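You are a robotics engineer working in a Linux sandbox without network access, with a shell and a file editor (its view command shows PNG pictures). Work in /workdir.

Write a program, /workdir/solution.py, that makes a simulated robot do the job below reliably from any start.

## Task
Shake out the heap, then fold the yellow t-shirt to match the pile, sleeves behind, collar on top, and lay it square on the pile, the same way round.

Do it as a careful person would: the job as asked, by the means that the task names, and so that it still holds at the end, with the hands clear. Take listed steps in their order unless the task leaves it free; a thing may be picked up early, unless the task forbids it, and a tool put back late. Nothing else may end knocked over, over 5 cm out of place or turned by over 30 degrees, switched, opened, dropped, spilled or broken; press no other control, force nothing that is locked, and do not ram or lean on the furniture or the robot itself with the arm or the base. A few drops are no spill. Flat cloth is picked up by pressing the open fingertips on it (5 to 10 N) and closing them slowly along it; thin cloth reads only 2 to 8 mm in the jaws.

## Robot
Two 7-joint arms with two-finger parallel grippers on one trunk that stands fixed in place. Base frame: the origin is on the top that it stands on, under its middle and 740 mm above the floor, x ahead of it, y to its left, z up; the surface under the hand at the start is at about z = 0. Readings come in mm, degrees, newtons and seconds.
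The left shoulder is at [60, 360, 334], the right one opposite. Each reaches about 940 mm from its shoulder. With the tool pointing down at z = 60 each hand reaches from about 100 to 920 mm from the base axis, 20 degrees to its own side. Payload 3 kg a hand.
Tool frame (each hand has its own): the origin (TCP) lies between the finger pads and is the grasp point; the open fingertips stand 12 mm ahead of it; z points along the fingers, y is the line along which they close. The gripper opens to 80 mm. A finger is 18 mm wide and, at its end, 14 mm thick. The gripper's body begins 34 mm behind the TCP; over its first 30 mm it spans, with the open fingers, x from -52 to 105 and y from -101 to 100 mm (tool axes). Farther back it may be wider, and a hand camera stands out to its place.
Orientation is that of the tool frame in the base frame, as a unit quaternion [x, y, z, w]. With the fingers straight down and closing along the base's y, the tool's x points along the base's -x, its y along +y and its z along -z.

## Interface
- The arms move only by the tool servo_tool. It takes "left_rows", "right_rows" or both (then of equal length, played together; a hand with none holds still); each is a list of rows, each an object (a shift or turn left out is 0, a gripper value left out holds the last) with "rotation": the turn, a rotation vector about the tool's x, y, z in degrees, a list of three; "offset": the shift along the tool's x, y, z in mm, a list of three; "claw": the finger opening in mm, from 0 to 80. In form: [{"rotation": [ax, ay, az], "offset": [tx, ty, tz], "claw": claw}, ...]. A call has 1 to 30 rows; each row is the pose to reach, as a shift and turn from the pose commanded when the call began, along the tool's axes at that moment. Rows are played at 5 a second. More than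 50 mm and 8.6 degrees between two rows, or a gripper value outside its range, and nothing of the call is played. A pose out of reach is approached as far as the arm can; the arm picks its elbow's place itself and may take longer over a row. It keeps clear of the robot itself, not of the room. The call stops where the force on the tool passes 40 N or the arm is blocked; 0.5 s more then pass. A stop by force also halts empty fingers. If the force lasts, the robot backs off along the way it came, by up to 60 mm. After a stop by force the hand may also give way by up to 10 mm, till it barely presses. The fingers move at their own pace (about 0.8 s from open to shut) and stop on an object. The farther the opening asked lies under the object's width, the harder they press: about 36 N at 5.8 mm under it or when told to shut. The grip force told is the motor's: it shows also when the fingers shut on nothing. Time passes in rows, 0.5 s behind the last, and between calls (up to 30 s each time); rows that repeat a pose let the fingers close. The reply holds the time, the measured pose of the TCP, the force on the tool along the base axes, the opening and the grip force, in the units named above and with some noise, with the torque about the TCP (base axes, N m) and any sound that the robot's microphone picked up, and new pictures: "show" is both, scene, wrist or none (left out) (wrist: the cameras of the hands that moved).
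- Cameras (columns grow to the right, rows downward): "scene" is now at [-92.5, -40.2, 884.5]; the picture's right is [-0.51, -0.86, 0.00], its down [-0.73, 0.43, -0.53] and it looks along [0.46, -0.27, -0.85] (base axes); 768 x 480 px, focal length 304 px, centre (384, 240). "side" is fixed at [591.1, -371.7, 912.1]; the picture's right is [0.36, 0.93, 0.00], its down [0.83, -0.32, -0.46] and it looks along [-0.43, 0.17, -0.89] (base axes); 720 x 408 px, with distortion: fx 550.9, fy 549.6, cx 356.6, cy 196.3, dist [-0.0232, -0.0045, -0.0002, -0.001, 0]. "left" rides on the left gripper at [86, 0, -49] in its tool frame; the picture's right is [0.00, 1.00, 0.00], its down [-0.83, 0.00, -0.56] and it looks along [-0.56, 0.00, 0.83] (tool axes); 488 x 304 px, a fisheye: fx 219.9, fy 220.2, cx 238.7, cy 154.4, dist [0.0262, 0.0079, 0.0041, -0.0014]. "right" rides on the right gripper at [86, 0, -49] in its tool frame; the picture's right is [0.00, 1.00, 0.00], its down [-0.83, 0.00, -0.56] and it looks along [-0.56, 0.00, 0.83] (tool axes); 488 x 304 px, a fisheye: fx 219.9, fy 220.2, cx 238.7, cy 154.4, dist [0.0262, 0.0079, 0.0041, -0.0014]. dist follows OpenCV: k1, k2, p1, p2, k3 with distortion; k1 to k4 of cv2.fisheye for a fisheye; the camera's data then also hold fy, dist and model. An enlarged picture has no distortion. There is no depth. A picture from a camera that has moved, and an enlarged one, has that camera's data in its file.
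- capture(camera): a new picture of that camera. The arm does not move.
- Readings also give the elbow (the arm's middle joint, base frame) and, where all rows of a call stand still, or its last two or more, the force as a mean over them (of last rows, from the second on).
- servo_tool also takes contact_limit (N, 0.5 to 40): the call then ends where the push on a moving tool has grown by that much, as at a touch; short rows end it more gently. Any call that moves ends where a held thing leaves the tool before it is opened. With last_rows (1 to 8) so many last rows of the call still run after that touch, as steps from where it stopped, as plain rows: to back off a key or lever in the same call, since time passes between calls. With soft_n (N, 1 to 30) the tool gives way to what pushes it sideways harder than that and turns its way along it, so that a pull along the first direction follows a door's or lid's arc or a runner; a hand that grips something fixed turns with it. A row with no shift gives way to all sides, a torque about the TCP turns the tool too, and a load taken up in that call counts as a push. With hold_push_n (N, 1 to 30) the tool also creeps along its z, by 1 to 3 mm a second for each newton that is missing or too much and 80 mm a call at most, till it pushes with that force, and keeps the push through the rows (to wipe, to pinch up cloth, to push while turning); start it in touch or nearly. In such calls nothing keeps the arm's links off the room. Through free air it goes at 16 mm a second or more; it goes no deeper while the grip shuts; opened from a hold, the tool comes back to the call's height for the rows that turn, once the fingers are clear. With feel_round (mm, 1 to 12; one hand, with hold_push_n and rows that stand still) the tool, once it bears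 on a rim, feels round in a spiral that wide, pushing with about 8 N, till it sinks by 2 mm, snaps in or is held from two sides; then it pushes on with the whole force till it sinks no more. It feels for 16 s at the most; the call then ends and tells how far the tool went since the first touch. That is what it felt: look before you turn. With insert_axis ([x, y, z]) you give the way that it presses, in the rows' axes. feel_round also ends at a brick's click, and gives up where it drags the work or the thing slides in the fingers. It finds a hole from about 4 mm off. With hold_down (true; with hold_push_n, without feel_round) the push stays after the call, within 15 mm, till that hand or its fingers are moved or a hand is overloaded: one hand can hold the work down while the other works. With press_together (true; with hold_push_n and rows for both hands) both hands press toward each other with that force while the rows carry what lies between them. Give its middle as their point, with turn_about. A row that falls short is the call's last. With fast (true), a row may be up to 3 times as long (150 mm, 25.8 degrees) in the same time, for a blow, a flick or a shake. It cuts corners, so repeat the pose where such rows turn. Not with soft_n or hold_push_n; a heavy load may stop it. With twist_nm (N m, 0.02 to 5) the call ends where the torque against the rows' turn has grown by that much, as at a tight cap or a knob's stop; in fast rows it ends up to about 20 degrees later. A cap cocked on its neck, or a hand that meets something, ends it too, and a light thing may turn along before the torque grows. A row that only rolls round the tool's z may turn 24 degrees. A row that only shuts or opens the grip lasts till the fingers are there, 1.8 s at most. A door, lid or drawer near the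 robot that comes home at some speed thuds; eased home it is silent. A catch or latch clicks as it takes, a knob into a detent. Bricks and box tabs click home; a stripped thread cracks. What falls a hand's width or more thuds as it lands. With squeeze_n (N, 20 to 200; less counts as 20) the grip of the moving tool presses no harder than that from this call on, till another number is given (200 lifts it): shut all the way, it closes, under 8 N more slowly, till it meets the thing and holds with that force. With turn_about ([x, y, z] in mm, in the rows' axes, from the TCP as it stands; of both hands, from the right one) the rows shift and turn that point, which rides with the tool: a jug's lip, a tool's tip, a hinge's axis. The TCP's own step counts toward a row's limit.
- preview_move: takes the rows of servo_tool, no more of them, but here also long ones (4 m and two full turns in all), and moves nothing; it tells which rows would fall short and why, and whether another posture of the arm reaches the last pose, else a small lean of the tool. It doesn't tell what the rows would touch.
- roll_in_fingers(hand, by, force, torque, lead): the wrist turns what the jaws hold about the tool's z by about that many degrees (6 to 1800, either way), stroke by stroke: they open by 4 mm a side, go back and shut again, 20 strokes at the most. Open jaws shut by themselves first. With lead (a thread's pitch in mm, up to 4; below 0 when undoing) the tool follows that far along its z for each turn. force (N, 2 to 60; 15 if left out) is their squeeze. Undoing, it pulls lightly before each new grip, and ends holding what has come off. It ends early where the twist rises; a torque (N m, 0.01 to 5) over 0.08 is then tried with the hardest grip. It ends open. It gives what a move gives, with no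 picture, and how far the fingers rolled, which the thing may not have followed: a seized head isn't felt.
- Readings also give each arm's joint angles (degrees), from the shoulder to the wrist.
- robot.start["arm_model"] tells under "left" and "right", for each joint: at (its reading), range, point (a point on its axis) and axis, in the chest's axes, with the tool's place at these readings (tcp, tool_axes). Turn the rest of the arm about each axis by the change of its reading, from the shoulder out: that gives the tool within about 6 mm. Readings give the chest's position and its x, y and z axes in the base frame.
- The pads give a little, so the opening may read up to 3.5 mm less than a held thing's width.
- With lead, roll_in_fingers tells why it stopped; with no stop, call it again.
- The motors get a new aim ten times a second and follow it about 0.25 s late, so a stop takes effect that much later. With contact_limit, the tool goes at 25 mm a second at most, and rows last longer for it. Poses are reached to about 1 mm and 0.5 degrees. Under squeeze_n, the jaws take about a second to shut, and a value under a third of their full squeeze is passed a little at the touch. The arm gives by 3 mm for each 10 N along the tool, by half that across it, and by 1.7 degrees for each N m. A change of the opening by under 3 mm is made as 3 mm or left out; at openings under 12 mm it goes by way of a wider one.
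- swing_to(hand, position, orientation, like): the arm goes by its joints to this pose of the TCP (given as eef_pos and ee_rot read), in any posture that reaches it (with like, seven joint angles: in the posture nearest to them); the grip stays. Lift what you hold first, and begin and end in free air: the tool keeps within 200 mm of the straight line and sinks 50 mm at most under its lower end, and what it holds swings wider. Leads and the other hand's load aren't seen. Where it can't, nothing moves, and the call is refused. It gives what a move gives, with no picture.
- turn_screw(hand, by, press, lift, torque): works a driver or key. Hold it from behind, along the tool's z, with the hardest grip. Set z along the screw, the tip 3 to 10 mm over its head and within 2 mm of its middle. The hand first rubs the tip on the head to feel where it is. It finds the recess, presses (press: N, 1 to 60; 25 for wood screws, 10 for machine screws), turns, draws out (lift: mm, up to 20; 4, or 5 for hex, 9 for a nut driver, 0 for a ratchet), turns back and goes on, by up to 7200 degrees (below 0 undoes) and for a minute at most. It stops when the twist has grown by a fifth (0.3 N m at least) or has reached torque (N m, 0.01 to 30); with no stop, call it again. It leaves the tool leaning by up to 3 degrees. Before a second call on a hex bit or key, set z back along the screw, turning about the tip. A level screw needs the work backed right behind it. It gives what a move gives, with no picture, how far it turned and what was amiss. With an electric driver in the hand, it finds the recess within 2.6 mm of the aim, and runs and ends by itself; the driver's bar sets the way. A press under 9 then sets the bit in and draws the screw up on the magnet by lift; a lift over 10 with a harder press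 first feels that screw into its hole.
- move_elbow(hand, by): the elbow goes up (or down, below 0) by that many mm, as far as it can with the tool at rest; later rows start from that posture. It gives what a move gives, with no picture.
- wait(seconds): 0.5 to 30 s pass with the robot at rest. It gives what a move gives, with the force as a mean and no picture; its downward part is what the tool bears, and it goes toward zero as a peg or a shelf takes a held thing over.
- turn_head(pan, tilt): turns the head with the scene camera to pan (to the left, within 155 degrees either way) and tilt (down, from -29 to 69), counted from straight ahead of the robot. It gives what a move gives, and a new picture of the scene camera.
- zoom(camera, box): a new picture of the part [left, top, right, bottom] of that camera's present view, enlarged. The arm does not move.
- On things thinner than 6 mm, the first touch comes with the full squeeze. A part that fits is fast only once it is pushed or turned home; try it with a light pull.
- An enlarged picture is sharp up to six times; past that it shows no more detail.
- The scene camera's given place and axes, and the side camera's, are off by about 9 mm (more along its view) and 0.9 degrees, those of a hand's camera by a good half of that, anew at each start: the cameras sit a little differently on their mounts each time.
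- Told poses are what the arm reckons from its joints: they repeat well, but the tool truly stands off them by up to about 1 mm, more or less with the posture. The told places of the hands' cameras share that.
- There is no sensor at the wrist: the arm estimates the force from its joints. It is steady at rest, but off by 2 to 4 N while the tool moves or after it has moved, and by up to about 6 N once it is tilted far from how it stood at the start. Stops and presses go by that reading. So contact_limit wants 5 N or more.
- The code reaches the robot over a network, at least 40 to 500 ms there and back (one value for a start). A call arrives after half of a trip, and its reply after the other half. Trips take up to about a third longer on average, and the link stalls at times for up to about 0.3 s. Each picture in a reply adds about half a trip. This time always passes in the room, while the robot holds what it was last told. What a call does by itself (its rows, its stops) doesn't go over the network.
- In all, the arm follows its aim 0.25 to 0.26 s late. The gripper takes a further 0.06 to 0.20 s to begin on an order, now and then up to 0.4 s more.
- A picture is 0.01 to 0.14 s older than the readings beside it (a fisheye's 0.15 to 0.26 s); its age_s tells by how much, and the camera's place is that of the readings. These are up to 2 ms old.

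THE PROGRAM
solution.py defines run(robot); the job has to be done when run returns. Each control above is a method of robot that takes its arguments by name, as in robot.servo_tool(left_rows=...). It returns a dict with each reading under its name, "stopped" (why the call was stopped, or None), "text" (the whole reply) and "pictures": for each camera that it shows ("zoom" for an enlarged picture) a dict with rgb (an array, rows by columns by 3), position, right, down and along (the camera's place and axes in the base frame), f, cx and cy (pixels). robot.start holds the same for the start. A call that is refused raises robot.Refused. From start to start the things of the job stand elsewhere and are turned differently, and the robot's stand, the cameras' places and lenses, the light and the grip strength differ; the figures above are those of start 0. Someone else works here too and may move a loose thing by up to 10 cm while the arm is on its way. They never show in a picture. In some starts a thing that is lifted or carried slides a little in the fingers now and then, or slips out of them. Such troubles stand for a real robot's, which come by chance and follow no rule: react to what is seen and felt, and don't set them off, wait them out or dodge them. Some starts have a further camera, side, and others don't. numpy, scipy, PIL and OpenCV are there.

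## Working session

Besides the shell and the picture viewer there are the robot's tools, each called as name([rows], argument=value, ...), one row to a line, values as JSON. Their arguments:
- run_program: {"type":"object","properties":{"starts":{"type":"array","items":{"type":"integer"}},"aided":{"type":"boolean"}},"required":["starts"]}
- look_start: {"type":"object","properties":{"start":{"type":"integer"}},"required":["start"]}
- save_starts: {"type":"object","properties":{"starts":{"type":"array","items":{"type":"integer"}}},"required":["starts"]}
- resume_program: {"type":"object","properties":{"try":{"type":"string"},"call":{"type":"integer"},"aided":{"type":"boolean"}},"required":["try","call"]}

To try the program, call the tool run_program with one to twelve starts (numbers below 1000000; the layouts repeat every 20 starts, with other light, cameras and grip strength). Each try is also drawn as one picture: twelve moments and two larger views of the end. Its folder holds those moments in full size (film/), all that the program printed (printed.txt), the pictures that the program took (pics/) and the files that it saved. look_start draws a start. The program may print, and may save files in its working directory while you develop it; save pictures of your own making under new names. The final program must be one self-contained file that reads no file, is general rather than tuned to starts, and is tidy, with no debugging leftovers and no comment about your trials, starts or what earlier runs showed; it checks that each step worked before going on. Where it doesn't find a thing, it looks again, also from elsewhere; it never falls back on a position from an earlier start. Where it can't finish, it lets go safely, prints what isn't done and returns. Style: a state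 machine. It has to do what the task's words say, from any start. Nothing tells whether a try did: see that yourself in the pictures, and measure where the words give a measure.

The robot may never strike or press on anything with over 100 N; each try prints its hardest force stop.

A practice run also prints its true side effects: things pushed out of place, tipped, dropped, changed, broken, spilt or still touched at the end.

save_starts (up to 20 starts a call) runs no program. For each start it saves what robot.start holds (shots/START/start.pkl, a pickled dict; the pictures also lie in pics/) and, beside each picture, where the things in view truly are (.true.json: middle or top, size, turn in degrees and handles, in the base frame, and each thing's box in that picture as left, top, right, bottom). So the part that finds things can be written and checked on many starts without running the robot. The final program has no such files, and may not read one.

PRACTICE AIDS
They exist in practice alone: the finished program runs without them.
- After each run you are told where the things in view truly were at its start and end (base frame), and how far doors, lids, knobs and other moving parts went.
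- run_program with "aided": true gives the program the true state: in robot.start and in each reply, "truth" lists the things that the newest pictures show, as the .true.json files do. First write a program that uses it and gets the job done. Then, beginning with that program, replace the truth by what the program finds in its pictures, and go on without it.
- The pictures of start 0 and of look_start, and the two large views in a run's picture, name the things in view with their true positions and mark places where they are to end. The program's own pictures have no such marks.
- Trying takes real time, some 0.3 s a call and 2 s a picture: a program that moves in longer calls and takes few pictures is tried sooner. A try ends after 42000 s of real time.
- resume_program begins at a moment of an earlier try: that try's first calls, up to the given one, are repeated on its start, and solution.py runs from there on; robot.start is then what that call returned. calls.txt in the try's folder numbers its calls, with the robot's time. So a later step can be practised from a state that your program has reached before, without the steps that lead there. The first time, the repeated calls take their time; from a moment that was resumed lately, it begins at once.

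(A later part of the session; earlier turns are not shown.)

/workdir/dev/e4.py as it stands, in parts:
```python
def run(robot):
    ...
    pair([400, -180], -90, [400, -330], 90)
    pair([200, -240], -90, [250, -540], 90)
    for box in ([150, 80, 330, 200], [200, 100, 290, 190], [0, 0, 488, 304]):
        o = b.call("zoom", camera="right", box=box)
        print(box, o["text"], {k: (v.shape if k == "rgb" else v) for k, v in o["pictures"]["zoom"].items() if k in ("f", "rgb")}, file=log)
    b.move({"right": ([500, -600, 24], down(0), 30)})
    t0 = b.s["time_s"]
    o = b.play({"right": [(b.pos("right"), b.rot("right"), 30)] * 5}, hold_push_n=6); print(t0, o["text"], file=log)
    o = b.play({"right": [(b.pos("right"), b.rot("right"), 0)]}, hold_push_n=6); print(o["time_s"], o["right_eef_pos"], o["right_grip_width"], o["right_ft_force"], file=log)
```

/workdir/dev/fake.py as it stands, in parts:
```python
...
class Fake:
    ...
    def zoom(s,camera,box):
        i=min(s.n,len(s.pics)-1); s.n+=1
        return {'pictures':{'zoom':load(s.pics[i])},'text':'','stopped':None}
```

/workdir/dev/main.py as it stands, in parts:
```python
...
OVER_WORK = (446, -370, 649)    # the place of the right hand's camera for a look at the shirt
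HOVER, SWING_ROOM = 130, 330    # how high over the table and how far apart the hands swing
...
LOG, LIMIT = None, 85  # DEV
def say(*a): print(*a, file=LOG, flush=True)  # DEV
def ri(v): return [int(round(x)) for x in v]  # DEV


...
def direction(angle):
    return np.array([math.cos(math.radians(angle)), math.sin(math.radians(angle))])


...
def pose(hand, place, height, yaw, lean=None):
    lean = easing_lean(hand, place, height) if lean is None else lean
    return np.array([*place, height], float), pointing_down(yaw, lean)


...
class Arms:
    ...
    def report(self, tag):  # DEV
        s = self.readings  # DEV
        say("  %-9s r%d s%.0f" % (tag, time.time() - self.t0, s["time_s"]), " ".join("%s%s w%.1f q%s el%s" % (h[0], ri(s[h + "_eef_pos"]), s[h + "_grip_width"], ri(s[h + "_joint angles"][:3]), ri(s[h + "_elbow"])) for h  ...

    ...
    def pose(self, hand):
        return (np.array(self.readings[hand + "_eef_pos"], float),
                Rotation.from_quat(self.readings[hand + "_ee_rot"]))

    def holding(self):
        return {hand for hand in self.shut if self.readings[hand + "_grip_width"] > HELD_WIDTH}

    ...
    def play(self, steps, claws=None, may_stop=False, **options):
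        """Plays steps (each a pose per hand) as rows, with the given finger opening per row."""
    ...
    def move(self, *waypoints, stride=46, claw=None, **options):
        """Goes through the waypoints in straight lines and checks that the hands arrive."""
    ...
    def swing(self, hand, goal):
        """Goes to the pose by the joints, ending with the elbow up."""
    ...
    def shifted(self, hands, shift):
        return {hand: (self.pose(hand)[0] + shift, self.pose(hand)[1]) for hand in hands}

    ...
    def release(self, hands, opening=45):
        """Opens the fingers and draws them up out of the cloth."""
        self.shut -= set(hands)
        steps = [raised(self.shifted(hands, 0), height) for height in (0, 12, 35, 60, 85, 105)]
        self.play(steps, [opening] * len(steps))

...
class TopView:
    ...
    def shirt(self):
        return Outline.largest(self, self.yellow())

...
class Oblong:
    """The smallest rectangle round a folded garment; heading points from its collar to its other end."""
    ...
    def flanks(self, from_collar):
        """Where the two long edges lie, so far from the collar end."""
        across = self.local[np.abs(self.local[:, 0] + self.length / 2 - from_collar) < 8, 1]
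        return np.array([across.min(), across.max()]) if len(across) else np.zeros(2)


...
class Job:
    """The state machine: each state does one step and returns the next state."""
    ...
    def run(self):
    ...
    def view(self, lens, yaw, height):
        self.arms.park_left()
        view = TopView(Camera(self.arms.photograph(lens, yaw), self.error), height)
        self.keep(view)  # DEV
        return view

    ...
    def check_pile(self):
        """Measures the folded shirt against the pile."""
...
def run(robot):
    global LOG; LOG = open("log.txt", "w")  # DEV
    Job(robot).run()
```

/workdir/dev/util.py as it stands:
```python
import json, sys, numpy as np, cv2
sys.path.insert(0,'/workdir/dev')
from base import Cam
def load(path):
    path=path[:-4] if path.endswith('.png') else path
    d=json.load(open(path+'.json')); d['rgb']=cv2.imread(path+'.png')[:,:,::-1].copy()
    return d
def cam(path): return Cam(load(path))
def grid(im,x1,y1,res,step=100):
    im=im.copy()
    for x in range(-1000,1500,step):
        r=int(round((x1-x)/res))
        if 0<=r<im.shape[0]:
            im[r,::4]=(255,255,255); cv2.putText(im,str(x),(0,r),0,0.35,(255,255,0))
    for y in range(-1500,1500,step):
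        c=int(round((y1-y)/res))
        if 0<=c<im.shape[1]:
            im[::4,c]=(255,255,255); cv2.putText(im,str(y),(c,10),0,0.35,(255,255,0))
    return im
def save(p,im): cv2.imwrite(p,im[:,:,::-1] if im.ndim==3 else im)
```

```bash
cd /workdir; head -c 2500 runs/011_start4/calls.txt; echo; ls runs/011_start4 | head -60; cat > dev/pinches.py <<'E'
import re,sys,glob
for d in sorted(glob.glob(f"runs/{sys.argv[1]}_start*")):
    L=open(d+"/log.txt").read().splitlines()
    state=None;hold=None;prev=None
    for i,l in enumerate(L):
        if l.isupper() and ' ' not in l: state=l
        if l.startswith("   ->"): hold=l[6:].split(" [")[0]
        m=re.match(r"\s+servo_tool r(\d+) s(\d+) l\[(.*?)\] w([\d.]+) .*? r\[(.*?)\] w([\d.]+)",l)
        if m:
            cur=(int(m[1]),int(m[2]),eval(m[3]),float(m[4]),eval(m[5]),float(m[6]))
            if prev and 24<prev[5]<28 and cur[5]<20 and prev[4][2]<30:
                two=prev[2][2]<30
                print(d[9:],hold.ljust(9),"t%d dt%d real%d"%(cur[1],cur[1]-prev[1],cur[0]-prev[0]),("L%s w%.1f"%(cur[2],cur[3]) if two else "").ljust(28),"R%s w%.1f"%(cur[4],cur[5]), "FAIL" if (two and cur[3]<0.8) or cur[5]<0.8 else "")
            prev=cur
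E
python3 dev/pinches.py 011
```

```text
1 2.6 s swing_to
2 5.9 s swing_to
3 7.0 s wait
4 7.2 s zoom
5 9.9 s swing_to
6 11.1 s wait
7 11.2 s zoom
8 15.8 s swing_to
9 16.9 s wait
10 17.1 s zoom
11 19.9 s swing_to
12 21.1 s wait
13 21.2 s zoom
14 23.8 s swing_to
15 25.0 s wait
16 25.1 s zoom
17 28.9 s swing_to
18 30.1 s wait
19 30.2 s zoom
20 31.6 s swing_to
21 32.7 s wait
22 32.9 s zoom
23 34.4 s swing_to
24 35.6 s wait
25 35.7 s zoom
26 39.3 s swing_to
27 40.5 s wait
28 40.7 s zoom
29 44.3 s swing_to
30 45.9 s servo_tool
31 52.2 s servo_tool
32 56.0 s servo_tool
33 59.4 s servo_tool
34 63.9 s servo_tool
35 66.2 s servo_tool
36 69.4 s swing_to
37 70.6 s wait
38 70.7 s zoom
39 74.8 s swing_to
40 78.1 s swing_to
41 79.8 s servo_tool
42 86.0 s servo_tool
43 89.0 s servo_tool
44 91.5 s servo_tool
45 92.4 s servo_tool
46 95.9 s servo_tool
47 100.7 s servo_tool
48 103.0 s servo_tool
49 106.6 s swing_to
50 110.8 s swing_to
51 111.9 s wait
52 112.0 s zoom
53 116.2 s swing_to
54 120.0 s swing_to
55 122.1 s servo_tool
56 128.3 s servo_tool
57 132.0 s servo_tool
58 136.1 s servo_tool
59 136.2 s capture
60 141.9 s servo_tool
61 144.5 s servo_tool
62 148.4 s swing_to
63 152.2 s swing_to
64 153.4 s wait
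65 153.6 s zoom
66 157.6 s swing_to
67 161.0 s swing_to
68 162.7 s servo_tool
69 168.9 s servo_tool
70 171.8 s servo_tool
71 175.5 s servo_tool
72 175.6 s capture
73 182.1 s servo_tool
74 184.3 s servo_tool
75 187.4 s swing_to
76 190.9 s swing_to
77 192.1 s wait
78 192.2 s zoom
79 195.8 s swing_to
80 199.4 s swing_to
81 203.6 s servo_tool
82 206.1 s servo_tool
83 208.6 s servo_tool
84 210.5 s servo_tool
85 213.6 s swing_to
86 217.3 s swing_to
87 218.5 s wait
88 218.6 s zoom
89 222.2 s swing_to
90 225.8 s swing_to
91 230.0 s servo_tool
92 236.2 s servo_tool
93 238.7 s servo_tool
94 241.1 s servo_tool
95 244.2 s swing_to
96 247.7 s swing_to
97 248.9 s wait
98 249.1 s zoom
99 252.7 s swing_to
100 256.2 s swing_to
101 260.3 s servo_tool
102 262.7 s servo_tool
103 265.3 s servo_tool
104 267.6 s servo_tool
105 270.7 s swing_to
106 274.2 s swing_to
107 275.4 s wait
108 275.5 s zoom
109 279.2 s swing_to
110 282.7 s swing_to
111 286.8 s servo_tool
112 293.0 s servo_tool
113 295.4 s servo_tool
114 297.6 s servo_tool
115 300.8 s swing_to
116 304.3 s swing_to
117 305.4 s wait
118 305.6 s zoom
119 309.2 s swing_to
120 312.8 s swing_to
121 316.8 s servo_tool
122 323.1 s servo_tool
123 325.5 s servo_tool
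124 327.7 s servo_tool
125 330.9 s swing_to
126 334.4 s swing_to
127 335.6 s wait
128 335.8 s zoom
129 339.4 s swing_to
130 
calls.txt
film
film.png
fit_01.json
fit_02.json
fit_03.json
fit_04.json
fit_12.json
log.txt
pics
printed.txt
snap_136.1_side.jpg
snap_175.5_hang.jpg
solution.py
top_01.json
top_01.png
top_02.json
top_02.png
top_03.json
top_03.png
top_04.json
top_04.png
top_05.json
top_05.png
top_06.json
top_06.png
top_07.json
top_07.png
top_08.json
top_08.png
top_09.json
top_09.png
top_10.json
top_10.png
top_11.json
top_11.png
top_12.json
top_12.png
start0 point     t54 dt2 real144                              R(434, -268, 15) w3.5 
start0 ends      t89 dt6 real385 L(424, -161, 20) w2.4        R(446, -532, 16) w3.8 
start0 side      t137 dt7 real224 L(470, -317, 15) w4.2        R(310, -606, 16) w2.1 
start0 side      t180 dt7 real270 L(438, -160, 16) w2.1        R(448, -507, 15) w2.8 
start0 side      t220 dt3 real75 L(467, -196, 15) w2.4        R(533, -496, 15) w1.8 
start0 point     t254 dt2 real69                              R(528, -444, 15) w0.0 FAIL
start0 point     t273 dt3 real47                              R(288, -527, 16) w2.1 
start1 point     t58 dt2 real170                              R(274, -341, 19) w3.4 
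start1 ends      t91 dt6 real356 L(439, -153, 17) w5.6        R(464, -538, 17) w2.5 
start1 side      t131 dt6 real185 L(498, -287, 14) w3.1        R(316, -583, 15) w4.2 
start1 point     t162 dt2 real66                              R(218, -193, 19) w2.0 
start1 ends      t192 dt3 real156 L(423, -176, 17) w3.4        R(433, -570, 16) w0.0 FAIL
start1 ends      t223 dt6 real283 L(415, -179, 18) w4.5        R(424, -561, 17) w0.0 FAIL
start1 ends      t250 dt7 real200 L(414, -186, 16) w4.5        R(414, -556, 17) w1.7 
start14 point     t56 dt7 real548                              R(275, -344, 20) w4.7 
start14 ends      t90 dt3 real119 L(429, -177, 19) w3.6        R(411, -564, 17) w3.4 
start14 side      t132 dt3 real66 L(468, -248, 15) w2.3        R(302, -528, 17) w3.4 
start14 fold line t170 dt3 real90 L(434, -181, 15) w2.3        R(450, -537, 15) w2.3 
start14 collar    t208 dt2 real107 L(510, -159, 17) w2.3        R(373, -179, 14) w1.6 
start16 point     t72 dt3 real193                              R(274, -342, 20) w3.1 
start16 ends      t109 dt7 real355 L(427, -164, 18) w3.4        R(446, -566, 16) w3.1 
start16 side      t155 dt6 real187 L(486, -306, 14) w2.0        R(302, -598, 16) w3.7 
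start16 fold line t201 dt7 real302 L(402, -155, 16) w3.1        R(460, -502, 15) w0.0 FAIL
start16 fold line t232 dt7 real279 L(402, -154, 16) w2.0        R(462, -504, 15) w0.0 FAIL
start16 fold line t263 dt7 real196 L(398, -150, 16) w2.4        R(466, -504, 15) w0.0 FAIL
start16 fold line t289 dt2 real62 L(394, -149, 16) w2.0        R(466, -503, 15) w1.7 
start16 collar    t330 dt2 real73 L(504, -163, 17) w2.0        R(368, -187, 16) w0.0 FAIL
start16 collar    t364 dt7 real124 L(510, -178, 17) w6.5        R(373, -198, 16) w0.0 FAIL
start16 collar    t401 dt6 real112 L(511, -176, 17) w4.1        R(373, -198, 16) w1.7 
start2 point     t46 dt2 real135                              R(434, -270, 16) w3.6 
start2 ends      t79 dt6 real403 L(421, -159, 20) w2.2        R(287, -544, 16) w5.1 
start2 diagonal  t117 dt2 real54 L(238, -102, 16) w2.9        R(515, -422, 15) w2.7 
start2 side      t159 dt6 real282 L(471, -309, 15) w2.4        R(285, -562, 16) w0.0 FAIL
start2 side      t184 dt2 real114 L(475, -306, 15) w3.1        R(283, -554, 17) w2.2 
start2 side      t227 dt7 real221 L(523, -205, 15) w2.5        R(489, -507, 15) w2.1 
start2 side      t262 dt2 real62 L(520, -235, 16) w2.4        R(478, -559, 14) w1.9 
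start3 point     t49 dt2 real182                              R(281, -378, 18) w2.4 
start3 ends      t83 dt6 real370 L(440, -175, 17) w7.0        R(509, -538, 17) w2.2 
start3 side      t122 dt2 real72 L(467, -314, 14) w2.2        R(306, -556, 17) w4.3 
start3 point     t156 dt2 real97                              R(280, -512, 18) w2.9 
start3 ends      t190 dt6 real304 L(418, -165, 17) w6.5        R(354, -585, 17) w3.1 
start3 point     t228 dt6 real152                              R(219, -100, 16) w8.4 
start4 point     t52 dt6 real429                              R(274, -346, 20) w4.0 
start4 ends      t86 dt6 real326 L(410, -158, 17) w4.7        R(439, -580, 16) w6.1 
start4 side      t128 dt6 real151 L(486, -296, 15) w4.0        R(281, -571, 16) w2.5 
start4 fold line t169 dt6 real273 L(367, -140, 16) w3.6        R(486, -477, 15) w2.9 
start4 collar    t206 dt2 real128 L(510, -172, 18) w4.3        R(373, -193, 16) w0.0 FAIL
start4 collar    t236 dt6 real264 L(514, -176, 18) w8.6        R(375, -194, 16) w0.0 FAIL
start4 collar    t263 dt3 real96 L(515, -177, 17) w4.0        R(376, -195, 16) w0.0 FAIL
start4 collar    t293 dt6 real212 L(516, -178, 17) w4.3        R(377, -197, 16) w0.0 FAIL
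start4 collar    t323 dt6 real124 L(516, -177, 17) w7.6        R(379, -194, 16) w0.0 FAIL
start4 collar    t354 dt7 real141 L(516, -176, 18) w7.9        R(379, -194, 16) w0.0 FAIL
start4 collar    t384 dt7 real134 L(518, -178, 17) w7.9        R(379, -196, 16) w1.1 
start5 point     t58 dt2 real126                              R(434, -268, 17) w4.0 
start5 ends      t88 dt2 real149 L(411, -157, 18) w3.2        R(451, -510, 16) w2.9 
start5 diagonal  t129 dt6 real202 L(229, -111, 17) w4.7        R(530, -388, 15) w4.3 
start5 side      t166 dt2 real115 L(479, -306, 15) w2.2        R(309, -587, 18) w5.0 
start5 side      t206 dt6 real210 L(533, -234, 15) w2.5        R(430, -517, 16) w2.2 
start5 point     t238 dt3 real66                              R(552, -332, 17) w4.0 
start5 ends      t266 dt3 real92 L(418, -173, 20) w4.3        R(404, -502, 17) w4.3 
start6 point     t66 dt7 real478                              R(442, -312, 17) w6.8 
start6 ends      t98 dt6 real312 L(415, -154, 20) w2.2        R(461, -570, 15) w4.0 
start6 side      t140 dt6 real203 L(468, -315, 15) w2.2        R(301, -587, 16) w7.9 
start6 side      t176 dt3 real92 L(545, -215, 15) w2.2        R(462, -520, 15) w2.2 
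start6 side      t215 dt6 real201 L(564, -240, 15) w2.9        R(490, -571, 16) w4.0 
start6 side      t251 dt3 real79 L(415, -169, 16) w3.2        R(528, -482, 15) w0.0 FAIL
start6 side      t274 dt2 real60 L(418, -166, 17) w2.5        R(527, -478, 15) w2.5 
start7 point     t64 dt6 real742                              R(314, -375, 30) w4.8 
start7 ends      t97 dt6 real309 L(433, -169, 16) w4.4        R(396, -441, 18) w3.3 
start7 point     t136 dt6 real191                              R(400, -215, 16) w4.2 
start7 ends      t169 dt6 real315 L(420, -163, 18) w7.0        R(485, -568, 15) w3.1 
start7 side      t206 dt2 real89 L(455, -299, 14) w1.8        R(285, -546, 16) w2.2 
start7 side      t244 dt3 real58 L(468, -213, 16) w2.2        R(473, -512, 15) w2.4 
start8 point     t48 dt2 real182                              R(282, -377, 18) w2.3 
start8 ends      t82 dt6 real348 L(429, -146, 18) w2.6        R(510, -572, 16) w4.1 
start8 side      t125 dt6 real186 L(485, -300, 14) w4.1        R(277, -547, 17) w3.2 
start8 side      t167 dt3 real108 L(514, -231, 14) w2.0        R(462, -530, 15) w2.6 
start8 side      t207 dt6 real241 L(568, -237, 14) w0.0        R(487, -578, 15) w2.0 FAIL
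start8 side      t235 dt3 real83 L(568, -241, 14) w0.0        R(500, -572, 15) w1.7 FAIL
start8 side      t259 dt2 real55 L(569, -244, 14) w0.0        R(505, -569, 15) w2.0 FAIL
start8 side      t286 dt6 real168 L(561, -240, 14) w2.3        R(507, -564, 15) w2.0 
start9 point     t54 dt6 real807                              R(301, -379, 28) w5.9 
start9 ends      t88 dt7 real361 L(448, -151, 22) w5.2        R(387, -435, 17) w0.0 FAIL
start9 ends      t116 dt6 real298 L(455, -158, 22) w6.3        R(378, -432, 17) w7.8 
start9 point     t150 dt7 real436                              R(389, -237, 19) w7.3 
start9 ends      t181 dt2 real107 L(423, -180, 17) w4.2        R(433, -548, 16) w2.3 
start9 point     t220 dt6 real194                              R(287, -498, 18) w4.0 
```

```bash
cd /workdir; ls runs/011_start14/*.jpg runs/011_start16/*.jpg; ls runs/011_start14/pics | tail -5; python3 - <<'E'
import cv2,glob,numpy as np
fs=sorted(glob.glob('runs/011_start14/snap_*.jpg'))
ims=[cv2.imread(f) for f in fs]
print([i.shape for i in ims])
ims=[cv2.resize(i,(720,int(i.shape[0]*720/i.shape[1]))) for i in ims]
while len(ims)%2: ims.append(np.zeros_like(ims[0]))
cv2.imwrite('/tmp/a.png',np.vstack([np.hstack(ims[i:i+2]) for i in range(0,len(ims),2)]))
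E
grep -A14 "^LAY_ON" runs/011_start14/log.txt | cut -c1-200; grep "strip\|final" runs/011_start1[46]/log.txt | cut -c1-250
```

```text
runs/011_start14/snap_139.7_side.jpg
runs/011_start14/snap_176.2_hang.jpg
runs/011_start14/snap_212.3_strip.jpg
runs/011_start14/snap_215.9_over.jpg
runs/011_start14/snap_219.6_turn.jpg
runs/011_start16/snap_163.4_side.jpg
runs/011_start16/snap_296.2_hang.jpg
runs/011_start16/snap_405.6_strip.jpg
runs/011_start16/snap_411.0_over.jpg
runs/011_start16/snap_415.3_turn.jpg
116_side.png
123_zoom.json
123_zoom.png
127_zoom.json
127_zoom.png
[(408, 720, 3), (408, 720, 3), (408, 720, 3), (408, 720, 3), (408, 720, 3)]
LAY_ON_PILE
  swing_to  r3629 s198 l[450,380,300] w30.2 q[-32,-29,28] el[6,281,646] r[410,-369,130] w30.2 q[-38,-11,41] el[94,-318,656] 
  swing_to  r3641 s201 l[510,-158,130] w30.2 q[44,41,3] el[250,168,517] r[410,-369,130] w30.2 q[-38,-11,41] el[94,-318,656] 
  servo_tool r3676 s206 l[510,-158,21] w26.3 q[19,61,36] el[336,215,430] r[372,-178,18] w26.3 q[-8,23,23] el[257,-353,594] 
  servo_tool r3783 s208 l[510,-159,17] w2.3 q[19,61,36] el[336,214,429] r[373,-179,14] w1.6 q[-6,24,22] el[261,-352,591] 
  servo_tool r3965 s212 l[449,-102,458] w2.0 q[6,8,46] el[155,291,639] r[413,-236,462] w1.6 q[-6,-38,17] el[-67,-322,632] 
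  servo_tool r4096 s216 l[310,85,463] w2.0 q[5,-45,29] el[-114,336,610] r[344,-49,464] w1.6 q[7,-32,29] el[-51,-333,640] 
  servo_tool r4219 s220 l[534,144,235] w2.0 q[-9,1,33] el[143,328,648] r[568,5,233] w1.6 q[3,22,34] el[237,-304,603] 
  servo_tool r4373 s223 l[351,98,83] w2.0 q[6,8,33] el[170,304,636] r[386,-40,83] w1.6 q[8,17,32] el[210,-294,616] 
  servo_tool r4443 s226 l[351,97,188] w30.1 q[1,-18,45] el[17,302,653] r[386,-40,188] w29.5 q[0,-4,44] el[98,-303,653] 
CHECK_PILE
  swing_to  r4449 s228 l[450,381,301] w30.1 q[-31,-28,27] el[6,283,647] r[386,-40,188] w29.5 q[0,-4,44] el[99,-303,653] 
  swing_to  r4465 s233 l[450,380,300] w30.1 q[-31,-28,27] el[6,283,647] r[434,-39,392] w29.5 q[52,-22,-16] el[52,-408,657] 
  wait      r4468 s234 l[450,380,300] w30.1 q[-31,-28,27] el[6,283,647] r[434,-39,392] w29.5 q[52,-22,-16] el[52,-408,657] 
look 6 [([[364, -75, 9], [367, 96, 53], [469, 114, 62], [505, -59, 49]], [389, 40, 68], 0.35, 92.0)]
runs/011_start14/log.txt:   strip 441 x 172 heading -81 fill 0.86 [466, -343] [[-72.0, 85.0], [-83.0, 82.0], [-84.0, 79.0], [-85.0, 81.0], [-77.0, 82.0], [-53.0, 85.0]]
runs/011_start14/log.txt:final 256 x 225 fill 0.75 turn 91.8 off [-34.   -1.6]
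runs/011_start16/log.txt:   strip 441 x 182 heading -79 fill 0.87 [469, -348] [[-78.0, 89.0], [-83.0, 87.0], [-89.0, 81.0], [-90.0, 77.0], [-87.0, 80.0], [-79.0, 84.0]]
runs/011_start16/log.txt:   strip 424 x 186 heading -81 fill 0.87 [468, -352] [[-82.0, 92.0], [-84.0, 86.0], [-92.0, 82.0], [-92.0, 81.0], [-86.0, 81.0], [-77.0, 84.0]]
runs/011_start16/log.txt:   strip 423 x 186 heading -80 fill 0.87 [468, -352] [[-80.0, 92.0], [-84.0, 86.0], [-92.0, 82.0], [-92.0, 81.0], [-86.0, 81.0], [-78.0, 84.0]]
runs/011_start16/log.txt:final 249 x 227 fill 0.79 turn -86.6 off [-25.8  13.7]
```

View /tmp/a.png

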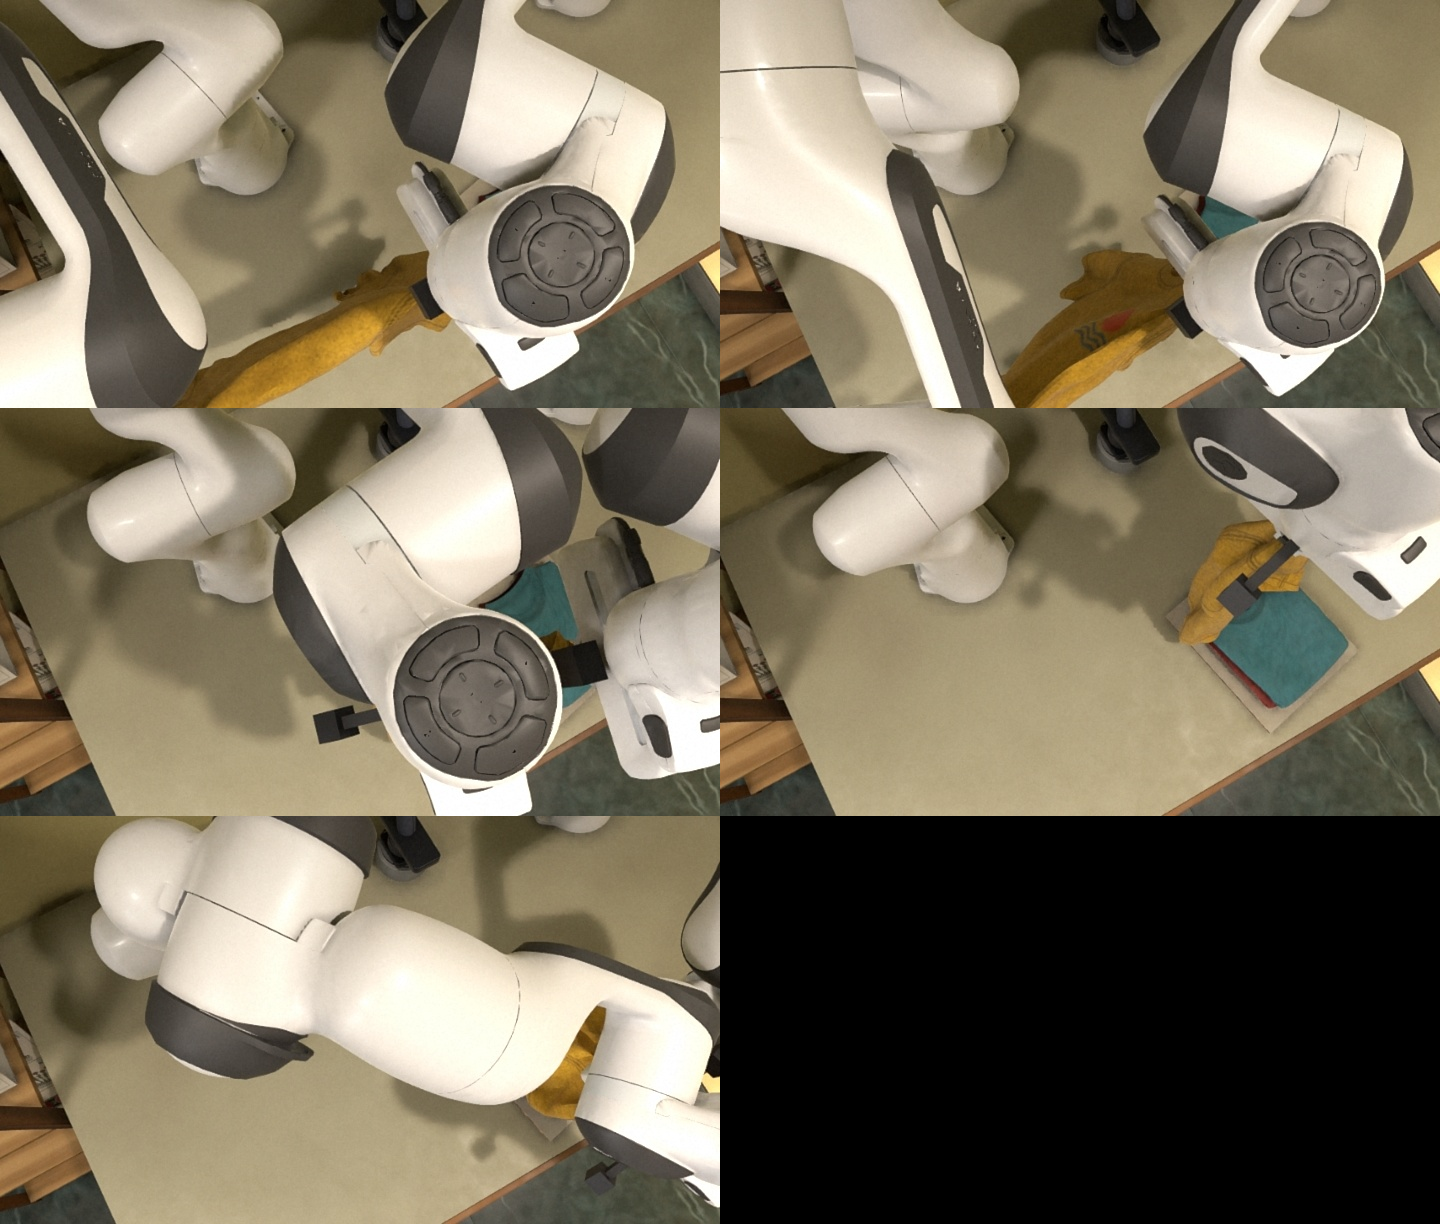

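```bash
cd /workdir; python3 - <<'E'
import cv2,glob,numpy as np
fs=['runs/011_start4/top_05.png','runs/011_start14/top_05.png','runs/011_start16/top_08.png']
ims=[cv2.resize(cv2.imread(f)[60:300,90:440],None,fx=1.5,fy=1.5,interpolation=cv2.INTER_CUBIC) for f in fs]
a=np.hstack(ims)
z=[sorted(glob.glob(f'runs/011_start{s}/pics/*zoom.png'))[-2:] for s in (14,16)]
z=[cv2.resize(cv2.imread(f),(393,393)) for p in z for f in p]
b=np.hstack(z); b=np.pad(b,((0,0),(0,a.shape[1]-b.shape[1]),(0,0)))
cv2.imwrite('/tmp/a.png',np.vstack([a,b]))
E
```

```text
(no output)
```

View /tmp/a.png

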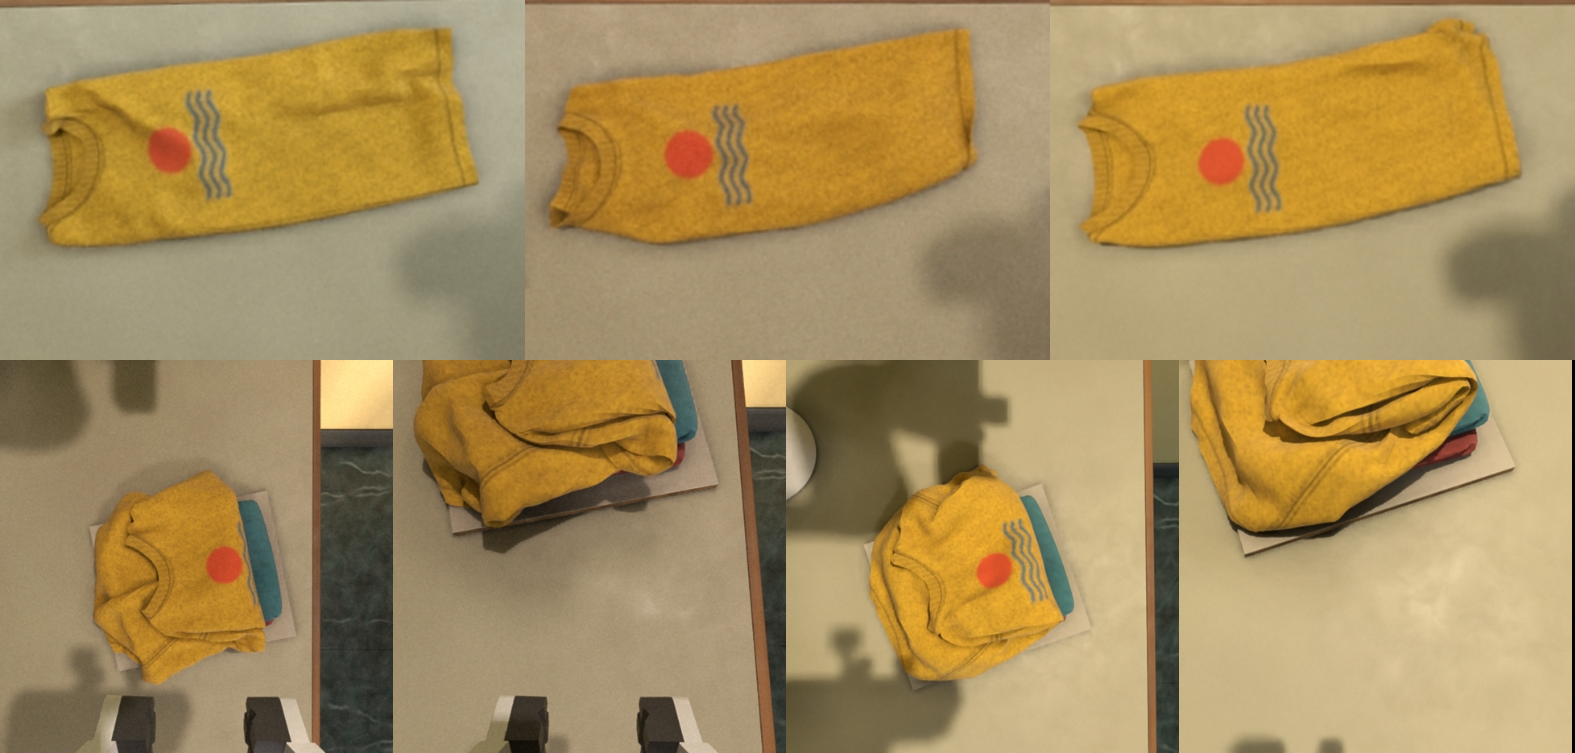

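```bash
cd /workdir
cat > dev/mkexp.py <<'E'
"""solution.py = main.py + saved job states (by time) + an experiment's run()."""
import sys,re,glob,json
states={}
for spec in sys.argv[2:]:
    d,call=spec.split(":"); d="runs/"+d
    log=open(d+"/log.txt").read()
    mount=eval(re.search(r"^mount (.*)$",log,re.M)[1])
    m=re.findall(r"^pile \[\s*(\S+)\s+(\S+)\s*\] (\S+) (\d+) x (\d+) h (\S+) (\S+)",log,re.M)[-1]
    t=[float(l.split()[1]) for l in open(d+"/calls.txt") if l.split()[0]==call][0]
    states[t]=(spec,mount,[float(x) for x in m])
src=open("dev/main.py").read()+'''

STATES = %r


def restored(robot):
    global LOG; LOG = open("log.txt", "w")
    job = Job(robot)
    name, mount, (x, y, heading, length, width, height, border) = STATES[min(STATES, key=lambda t: abs(t - robot.start["time_s"]))]
    job.error, job.pile_height, job.border = np.array(mount), height, border
    job.pile = Oblong.__new__(Oblong)
    job.pile.middle, job.pile.heading, job.pile.length, job.pile.width = np.array([x, y]), heading - 90, length, width
    job.name = name
    say("mount", mount); say("pile", job.pile.middle, "%%.1f %%.0f x %%.0f h %%.1f" %% (heading, length, width, height), border)
    return job

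''' % states + open(sys.argv[1]).read()
open("solution.py","w").write(src)
compile(src,"s","exec"); print(states)
E
for s in 4 14 16; do echo start $s; grep -n "zoom" runs/011_start$s/calls.txt | tail -n +10 | cut -d: -f2 | tr '\n' ';'; echo; grep "^pile\|^mount" runs/011_start$s/log.txt | cut -c1-300; done; cat dev/t_move.py | head -50; sed -n 1,80p dev/fake.py
```

```text
start 4
38 70.7 s zoom;52 112.0 s zoom;65 153.6 s zoom;78 192.2 s zoom;88 218.6 s zoom;98 249.1 s zoom;108 275.5 s zoom;118 305.6 s zoom;128 335.8 s zoom;138 366.1 s zoom;151 402.9 s zoom;
mount [-0.05, -0.26, -5.49, -0.53, 0.46, 1.48]
pile [410.1 112.7] 101.1 223 x 182 h 38.5 -70.0 [{'name': 'folded teal t-shirt', 'centre': [409.0, 111.0, 39.0], 'size': [189.0, 229.0, 21.0], 'yaw': 99.0, 'tilt': 0, 'foot_top_z': [29.0, 50.0]}]
start 14
38 77.7 s zoom;52 117.9 s zoom;65 158.1 s zoom;78 193.8 s zoom;94 234.2 s zoom;97 238.1 s zoom;
mount [-0.27, 0.25, -6.96, -0.02, 0.57, 0.28]
pile [433.5  45.2] 104.2 221 x 181 h 36.5 -70.0 [{'name': 'folded teal t-shirt', 'centre': [432.0, 44.0, 39.0], 'size': [189.0, 229.0, 21.0], 'yaw': 103.0, 'tilt': 0, 'foot_top_z': [29.0, 50.0]}]
start 16
38 92.3 s zoom;52 138.5 s zoom;65 184.2 s zoom;75 215.1 s zoom;85 246.1 s zoom;95 276.8 s zoom;108 315.3 s zoom;118 344.6 s zoom;128 382.2 s zoom;144 431.2 s zoom;147 440.8 s zoom;
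mount [-1.56, -7.04, 10.7, -0.33, -0.1, -0.61]
pile [366.4 169.6] 111.2 222 x 182 h 37.2 -70.0 [{'name': 'folded teal t-shirt', 'centre': [366.0, 169.0, 39.0], 'size': [189.0, 229.0, 21.0], 'yaw': 110.0, 'tilt': 0, 'foot_top_z': [29.0, 50.0]}]
import sys,glob,json,time,numpy as np,cv2,io,os,types
sys.path.insert(0,'/workdir/dev')
import main as M
from fake import Fake
os.makedirs('/tmp/w',exist_ok=True); os.chdir('/tmp/w')
M.LOG=open('log.txt','w')
P=sorted(glob.glob('/workdir/runs/007_start2/pics/*zoom.png'))
f=Fake(P[:5]+[P[6],P[5],P[6]],2); job=M.Job(f)
print('survey'); job.survey(); print(job.pile.middle,job.pile.heading,job.pile_height,job.border,f.s['time_s'])
job.pile_height=50
A=np.array
def go(name,*g):
    t=f.s['time_s']; print(name,g); job.view(M.OVER_WORK,0,5); job.outline=types.SimpleNamespace(foothold=lambda p,y:p); job.grips=[A(x,float) for x in g]; getattr(job,name)(); print('   sim %.0f s'%(f.s['time_s']-t))
go('drag_out',(400,-300)); go('drag_out',(290,-400)); go('drag_out',(560,-620)); go('drag_out',(240,-140))
go('spread',(430,-170),(420,-590)); go('spread',(230,-130),(560,-520)); go('spread',(540,-200),(290,-590)); go('spread',(230,-130),(290,-590))
go('turn_over',(520,-200),(520,-570)); go('fold_sides',(450,-210),(470,-580))
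for c,h in (((366,38),-30),((444,169),24),((366,169),24),((444,38),-30),((366,38),24),((366,169),-30)):
    job.pile.middle=A(c,float); job.pile.heading=h; print(c,h)
    go("lay_on_pile",(508,-195),(370,-214))
"""A kinematic stand-in for the robot, to catch crashes and row limit errors before a slow run."""
import pickle, json, sys, os, numpy as np, cv2, glob
from scipy.spatial.transform import Rotation as Rot
sys.path.insert(0,'/workdir/dev')
from util import load
from base import Kin
class Refused(Exception): pass
class Fake:
    Refused=Refused
    def __init__(s, pics=(), start=0):
        s.start=pickle.load(open(f'/workdir/shots/{start}/start.pkl','rb')); s.s=dict(s.start); s.pics=list(pics); s.n=0
        s.K={h:Kin(s.start['arm_model'][h],np.array(s.start['chest position'])) for h in ('left','right')}
        s.q={h:s.K[h].at for h in s.K}; s.trace=[]
    def out(s,**k):
        o=dict(s.s); o.update(stopped=None,text='',pictures={}); o.update(k); return o
    def put(s,h,p,r,q0):
        q=s.K[h].ik(p,r,q0)
        if q is None: print('   IK?',h,p.round(),r.apply([0,0,1]).round(2),np.round(q0))
        else:
            s.q[h]=q; e=s.K[h].fk(q)[2][3]; s.s[h+'_elbow']=e.tolist(); s.s[h+'_joint angles']=q.tolist()
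            if e[0]<-110: print('   ELBOW',h,p.round(),e.round())
            m=np.minimum(q-s.K[h].rng[:,0],s.K[h].rng[:,1]-q)
            if m.min()<4: print('   LIMIT',h,p.round(),q.round())
        s.s[h+'_eef_pos']=p.tolist(); s.s[h+'_ee_rot']=r.as_quat().tolist()
    def servo_tool(s,left_rows=None,right_rows=None,fast=False,**k):
        if left_rows and right_rows: assert len(left_rows)==len(right_rows)
        for h,rows in (('left',left_rows),('right',right_rows)):
            if not rows: continue
            assert len(rows)<=30
            p0=np.array(s.s[h+'_eef_pos']); r0=Rot.from_quat(s.s[h+'_ee_rot']); pp,rp=p0,r0
            for row in rows:
                p=p0+r0.apply(row.get('offset',[0,0,0])); r=r0*Rot.from_rotvec(row.get('rotation',[0,0,0]),degrees=True)
                f=3 if fast else 1
                assert np.linalg.norm(p-pp)<=50*f and np.degrees((r*rp.inv()).magnitude())<=8.6*f,(np.linalg.norm(p-pp),np.degrees((r*rp.inv()).magnitude()))
                pp,rp=p,r
                s.put(h,p,r,s.q[h]); s.trace.append((h,p,r))
                if 'claw' in row: s.s[h+'_grip_width']=max(row['claw'],3.0)
                if 'contact_limit' in k and row is rows[min(3,len(rows)-1)]: break
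            if 'hold_push_n' in k: s.s[h+'_eef_pos'][2]=12.5
        s.s['time_s']+=0.7+0.2*len(left_rows or right_rows)
        return s.out()
    def preview_move(s,**k): return {'text':'every row is in reach'}
    def wait(s,seconds): return s.out()
    def move_elbow(s,hand,by): return s.out()
    def swing_to(s,hand,position,orientation,like=None):
        s.put(hand,np.array(position),Rot.from_quat(orientation),np.array(like))
        d=s.q[hand]-like
        if abs(d[[0,6]]).max()>35: print('   LIKE',hand,np.round(position),np.round(like),s.q[hand].round())
        s.s['time_s']+=2.5
        return s.out()
    def capture(s,camera): return {'pictures':{camera:{'rgb':np.zeros((4,4,3),np.uint8)}}}
    def zoom(s,camera,box):
        i=min(s.n,len(s.pics)-1); s.n+=1
        return {'pictures':{'zoom':load(s.pics[i])},'text':'','stopped':None}
```

```bash
cd /workdir; python3 - <<'E'
s=open('dev/main.py').read()
s=s.replace('''"%s%s w%.1f q%s el%s" % (h[0], ri(s[h + "_eef_pos"]), s[h + "_grip_width"], ri(s[h + "_joint angles"][:3]), ri(s[h + "_elbow"]))''','''"%s%s w%.1f f%s q%s el%s" % (h[0], ri(s[h + "_eef_pos"]), s[h + "_grip_width"], ri(s[h + "_ft_force"]), ri(s[h + "_joint angles"][:3]), ri(s[h + "_elbow"]))''')
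open('dev/main.py','w').write(s)
E
cat > dev/e12.py <<'E'
def watch(arms, tag):
    p = arms.call("zoom", camera="left", box=[90, 10, 390, 290])["pictures"]["zoom"]
    cv2.imwrite(f"snap_{arms.readings['time_s']:05.1f}_{tag}.jpg", p["rgb"][:, :, ::-1])


def tell(arms):
    s = arms.readings
    say("   z %.1f F %s T %s" % (s["right_eef_pos"][2], s["right_ft_force"], s["right_torque"]), s["text"].replace("\n", " | ")[:160], "...", s["text"].replace("\n", " | ")[-250:])


def run(robot):
    job = restored(robot)
    arms, pile = job.arms, job.pile
    opening, push, steps = {"4": (40, 9, [0]), "14": (36, 9, [28, 20, 13, 0]), "16": (48, 10, [0])}[job.name.split(":")[0][9:]]
    outline = job.view(OVER_WORK, 0, 5).shirt()
    strip = Oblong(outline)
    place = strip.place(222 - strip.length / 2, strip.flanks(170).mean())
    yaw = strip.heading + 90
    say("strip", strip.length, strip.width, strip.heading, place)
    arms.swing("left", pose("left", (300, -90), 240, -58, direction(-58) * -15))
    arms.swing("right", pose("right", place, HOVER, yaw))
    for attempt in range(3):
        arms.move({"right": pose("right", place, 24, yaw)}, claw=opening)
        tell(arms)
        arms.play([arms.shifted(["right"], 0)] * 3, [opening] * 3, hold_push_n=push)
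        tell(arms)
        arms.shut = {"right"}
        arms.play([arms.shifted(["right"], 0)] * len(steps), steps, hold_push_n=push)
        tell(arms)
        if arms.holding():
            break
        opening, push = opening + 8, push + 2
        arms.move({"right": pose("right", place, 40, yaw)}, claw=opening)
    watch(arms, "pinch")
    arms.move({"right": pose("right", place, 130, yaw)}, stride=25)
    watch(arms, "half")
    arms.move({"right": pose("right", place, 250, yaw)}, stride=25)
    watch(arms, "hang")
    arms.swing("left", pose("left", (pile.middle[0] + 20, min(pile.middle[1] + 290, 410)), 260, -90, direction(-90) * -15))
    top, end_yaw = job.pile_height + 11, pile.heading + 90
    begin = pile.place(-pile.length / 2 - 10)
    arms.move(*({"right": pose("right", place + (begin - place) * part, 250 + 55 * min(1, 2 * part), yaw + (end_yaw - yaw) * part)}
                for part in (0.25, 0.5, 0.75, 1, 1, 1)), stride=30)
    watch(arms, "over")
    a, b = -pile.length / 2 - 10, pile.length / 2 - 4
    path = [(a, 262)] + [(a + (b - a) * math.sin(t), top + 22 + (262 - top - 22) * math.cos(t)) for t in np.linspace(0, math.pi / 2, 11)[1:]]
    goals = [{"right": pose("right", pile.place(along), height, end_yaw)} for along, height in path]
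    arms.move(*goals[:6], stride=35)
    watch(arms, "mid")
    arms.move(*goals[6:], stride=35)
    watch(arms, "down")
    arms.release(["right"], 36)
    watch(arms, "free")
    job.check_pile()
E
python3 dev/mkexp.py dev/e12.py 011_start4:76 011_start14:76 011_start16:106; grep -c . solution.py; sed -n '74,78p' runs/011_start4/calls.txt;  sed -n '74,78p' runs/011_start14/calls.txt;  sed -n '104,108p' runs/011_start16/calls.txt
cat > dev/t_exp.py <<'E'
import sys,glob,os,importlib.util
sys.path.insert(0,'/workdir/dev')
from fake import Fake
os.makedirs('/tmp/w',exist_ok=True); os.chdir('/tmp/w')
spec=importlib.util.spec_from_file_location('S','/workdir/solution.py'); S=importlib.util.module_from_spec(spec); spec.loader.exec_module(S)
f=Fake([glob.glob('/workdir/runs/'+p)[0] for p in sys.argv[2:]],2); f.start['time_s']=f.s['time_s']=float(sys.argv[1])
S.run(f)
E
ls runs/011_start4/pics | head -30 | tr '\n' ' '
```

```text
{190.9: ('011_start4:76', [-0.05, -0.26, -5.49, -0.53, 0.46, 1.48], [410.1, 112.7, 101.1, 223.0, 182.0, 38.5, -70.0]), 192.3: ('011_start14:76', [-0.27, 0.25, -6.96, -0.02, 0.57, 0.28], [433.5, 45.2, 104.2, 221.0, 181.0, 36.5, -70.0]), 313.4: ('011_start16:106', [-1.56, -7.04, 10.7, -0.33, -0.1, -0.61], [366.4, 169.6, 111.2, 222.0, 182.0, 37.2, -70.0])}
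780
74 184.3 s servo_tool
75 187.4 s swing_to
76 190.9 s swing_to
77 192.1 s wait
78 192.2 s zoom
74 185.5 s servo_tool
75 188.8 s swing_to
76 192.3 s swing_to
77 193.6 s wait
78 193.8 s zoom
104 306.3 s servo_tool
105 309.6 s swing_to
106 313.4 s swing_to
107 314.8 s wait
108 315.3 s zoom
000_left.json 000_left.png 000_right.json 000_right.png 000_scene.json 000_scene.png 000_side.json 000_side.png 005_zoom.json 005_zoom.png 009_zoom.json 009_zoom.png 013_zoom.json 013_zoom.png 016_zoom.json 016_zoom.png 020_zoom.json 020_zoom.png 024_zoom.json 024_zoom.png 027_zoom.json 027_zoom.png 031_zoom.json 031_zoom.png 035_zoom.json 035_zoom.png 049_zoom.json 049_zoom.png 069_zoom.json 069_zoom.png 
```

```bash
cd /workdir; python3 dev/mkexp.py dev/e12.py 011_start4:75 011_start14:77 011_start16:106 >/dev/null; f=$(ls runs/011_start4/pics/*zoom.png | sed -n 13p); echo $f; python3 dev/t_exp.py 187.4 ${f#runs/} 2>&1 | grep -v LIMIT | head -20; cut -c1-150 /tmp/w/log.txt | head -40
```

```text
runs/011_start4/pics/104_zoom.png
   LIKE right [ 430. -175.  205.] [  6.   0.   0. 120.   0.  60.  96.] [ 15. -10.   0. 155.  68.  46.  50.]
mount [-0.05, -0.26, -5.49, -0.53, 0.46, 1.48]
pile [410.1 112.7] 101.1 223 x 182 h 38.5 -70.0
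  swing_to  r0 s190 l[450,380,300] w80.0 f[0,0,0] q[-3,-25,0] el[-1,357,655] r[385,-478,350] w80.0 f[0,0,0] q[-19,-38,-1] el[-61,-319,635] 
  swing_to  r0 s192 l[450,380,300] w80.0 f[0,0,0] q[-3,-25,0] el[-1,357,655] r[490,-370,560] w80.0 f[0,0,0] q[-1,4,0] el[165,-362,643] 
  wait      r0 s192 l[450,380,300] w80.0 f[0,0,0] q[-3,-25,0] el[-1,357,655] r[490,-370,560] w80.0 f[0,0,0] q[-1,4,0] el[165,-362,643] 
look 1 []
strip 438.11283541528775 175.20817554519084 -80.83186435699463 [ 469.56030381 -357.15070041]
  swing_to  r0 s195 l[300,-90,240] w80.0 f[0,0,0] q[62,-4,0] el[88,308,655] r[490,-370,560] w80.0 f[0,0,0] q[-1,4,0] el[165,-362,643] 
  swing_to  r0 s197 l[300,-90,240] w80.0 f[0,0,0] q[62,-4,0] el[88,308,655] r[470,-357,130] w80.0 f[0,0,0] q[0,0,0] el[144,-360,650] 
  servo_tool r0 s199 l[300,-90,240] w80.0 f[0,0,0] q[62,-4,0] el[88,308,655] r[470,-357,24] w40.0 f[0,0,0] q[0,21,0] el[249,-359,601] 
   z 24.0 F [0.0, 0.0, 0.0] T [0.0, 0.0, 0.0]  ... 
  servo_tool r0 s200 l[300,-90,240] w80.0 f[0,0,0] q[62,-4,0] el[88,308,655] r[470,-357,12] w40.0 f[0,0,0] q[0,21,0] el[249,-359,601] 
   z 12.5 F [0.0, 0.0, 0.0] T [0.0, 0.0, 0.0]  ... 
  servo_tool r0 s201 l[300,-90,240] w80.0 f[0,0,0] q[62,-4,0] el[88,308,655] r[470,-357,12] w3.0 f[0,0,0] q[0,23,0] el[259,-359,593] 
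   z 12.5 F [0.0, 0.0, 0.0] T [0.0, 0.0, 0.0]  ... 
  servo_tool r0 s203 l[300,-90,240] w80.0 f[0,0,0] q[62,-4,0] el[88,308,655] r[470,-357,130] w3.0 f[0,0,0] q[0,0,0] el[144,-360,650] 
  servo_tool r0 s204 l[300,-90,240] w80.0 f[0,0,0] q[62,-4,0] el[88,308,655] r[470,-357,250] w3.0 f[0,0,0] q[0,-17,0] el[45,-360,660] 
  swing_to  r0 s207 l[430,403,260] w80.0 f[0,0,0] q[-12,-23,0] el[12,350,657] r[470,-357,250] w3.0 f[0,0,0] q[0,-17,0] el[45,-360,660] 
  servo_tool r0 s212 l[430,403,260] w80.0 f[0,0,0] q[-12,-23,0] el[12,350,657] r[291,89,305] w3.0 f[0,0,0] q[63,-5,0] el[84,-314,656] 
  servo_tool r0 s215 l[430,403,260] w80.0 f[0,0,0] q[-12,-23,0] el[12,350,657] r[450,120,206] w3.0 f[0,0,0] q[51,20,0] el[177,-215,602] 
  servo_tool r0 s216 l[430,403,260] w80.0 f[0,0,0] q[-12,-23,0] el[12,350,657] r[516,133,71] w3.0 f[0,0,0] q[47,41,0] el[244,-161,516] 
  servo_tool r0 s218 l[430,403,260] w80.0 f[0,0,0] q[-12,-23,0] el[12,350,657] r[516,133,176] w36.0 f[0,0,0] q[47,31,0] el[218,-188,562] 
  swing_to  r0 s221 l[450,380,300] w80.0 f[0,0,0] q[-3,-25,0] el[-1,357,655] r[516,133,176] w36.0 f[0,0,0] q[47,31,0] el[218,-188,562] 
  swing_to  r0 s223 l[450,380,300] w80.0 f[0,0,0] q[-3,-25,0] el[-1,357,655] r[410,29,391] w36.0 f[0,0,0] q[43,-17,0] el[52,-367,660] 
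  wait      r0 s223 l[450,380,300] w80.0 f[0,0,0] q[-3,-25,0] el[-1,357,655] r[410,29,391] w36.0 f[0,0,0] q[43,-17,0] el[52,-367,660] 
look 2 []
final 401 x 161 fill 0.91 turn -91.9 off [ -34.8 -470.9]
  swing_to  r0 s226 l[450,380,300] w80.0 f[0,0,0] q[-3,-25,0] el[-1,357,655] r[430,-175,205] w36.0 f[0,0,0] q[15,-10,0] el[84,-354,660] 
  wait      r0 s226 l[450,380,300] w80.0 f[0,0,0] q[-3,-25,0] el[-1,357,655] r[430,-175,205] w36.0 f[0,0,0] q[15,-10,0] el[84,-354,660] 
```

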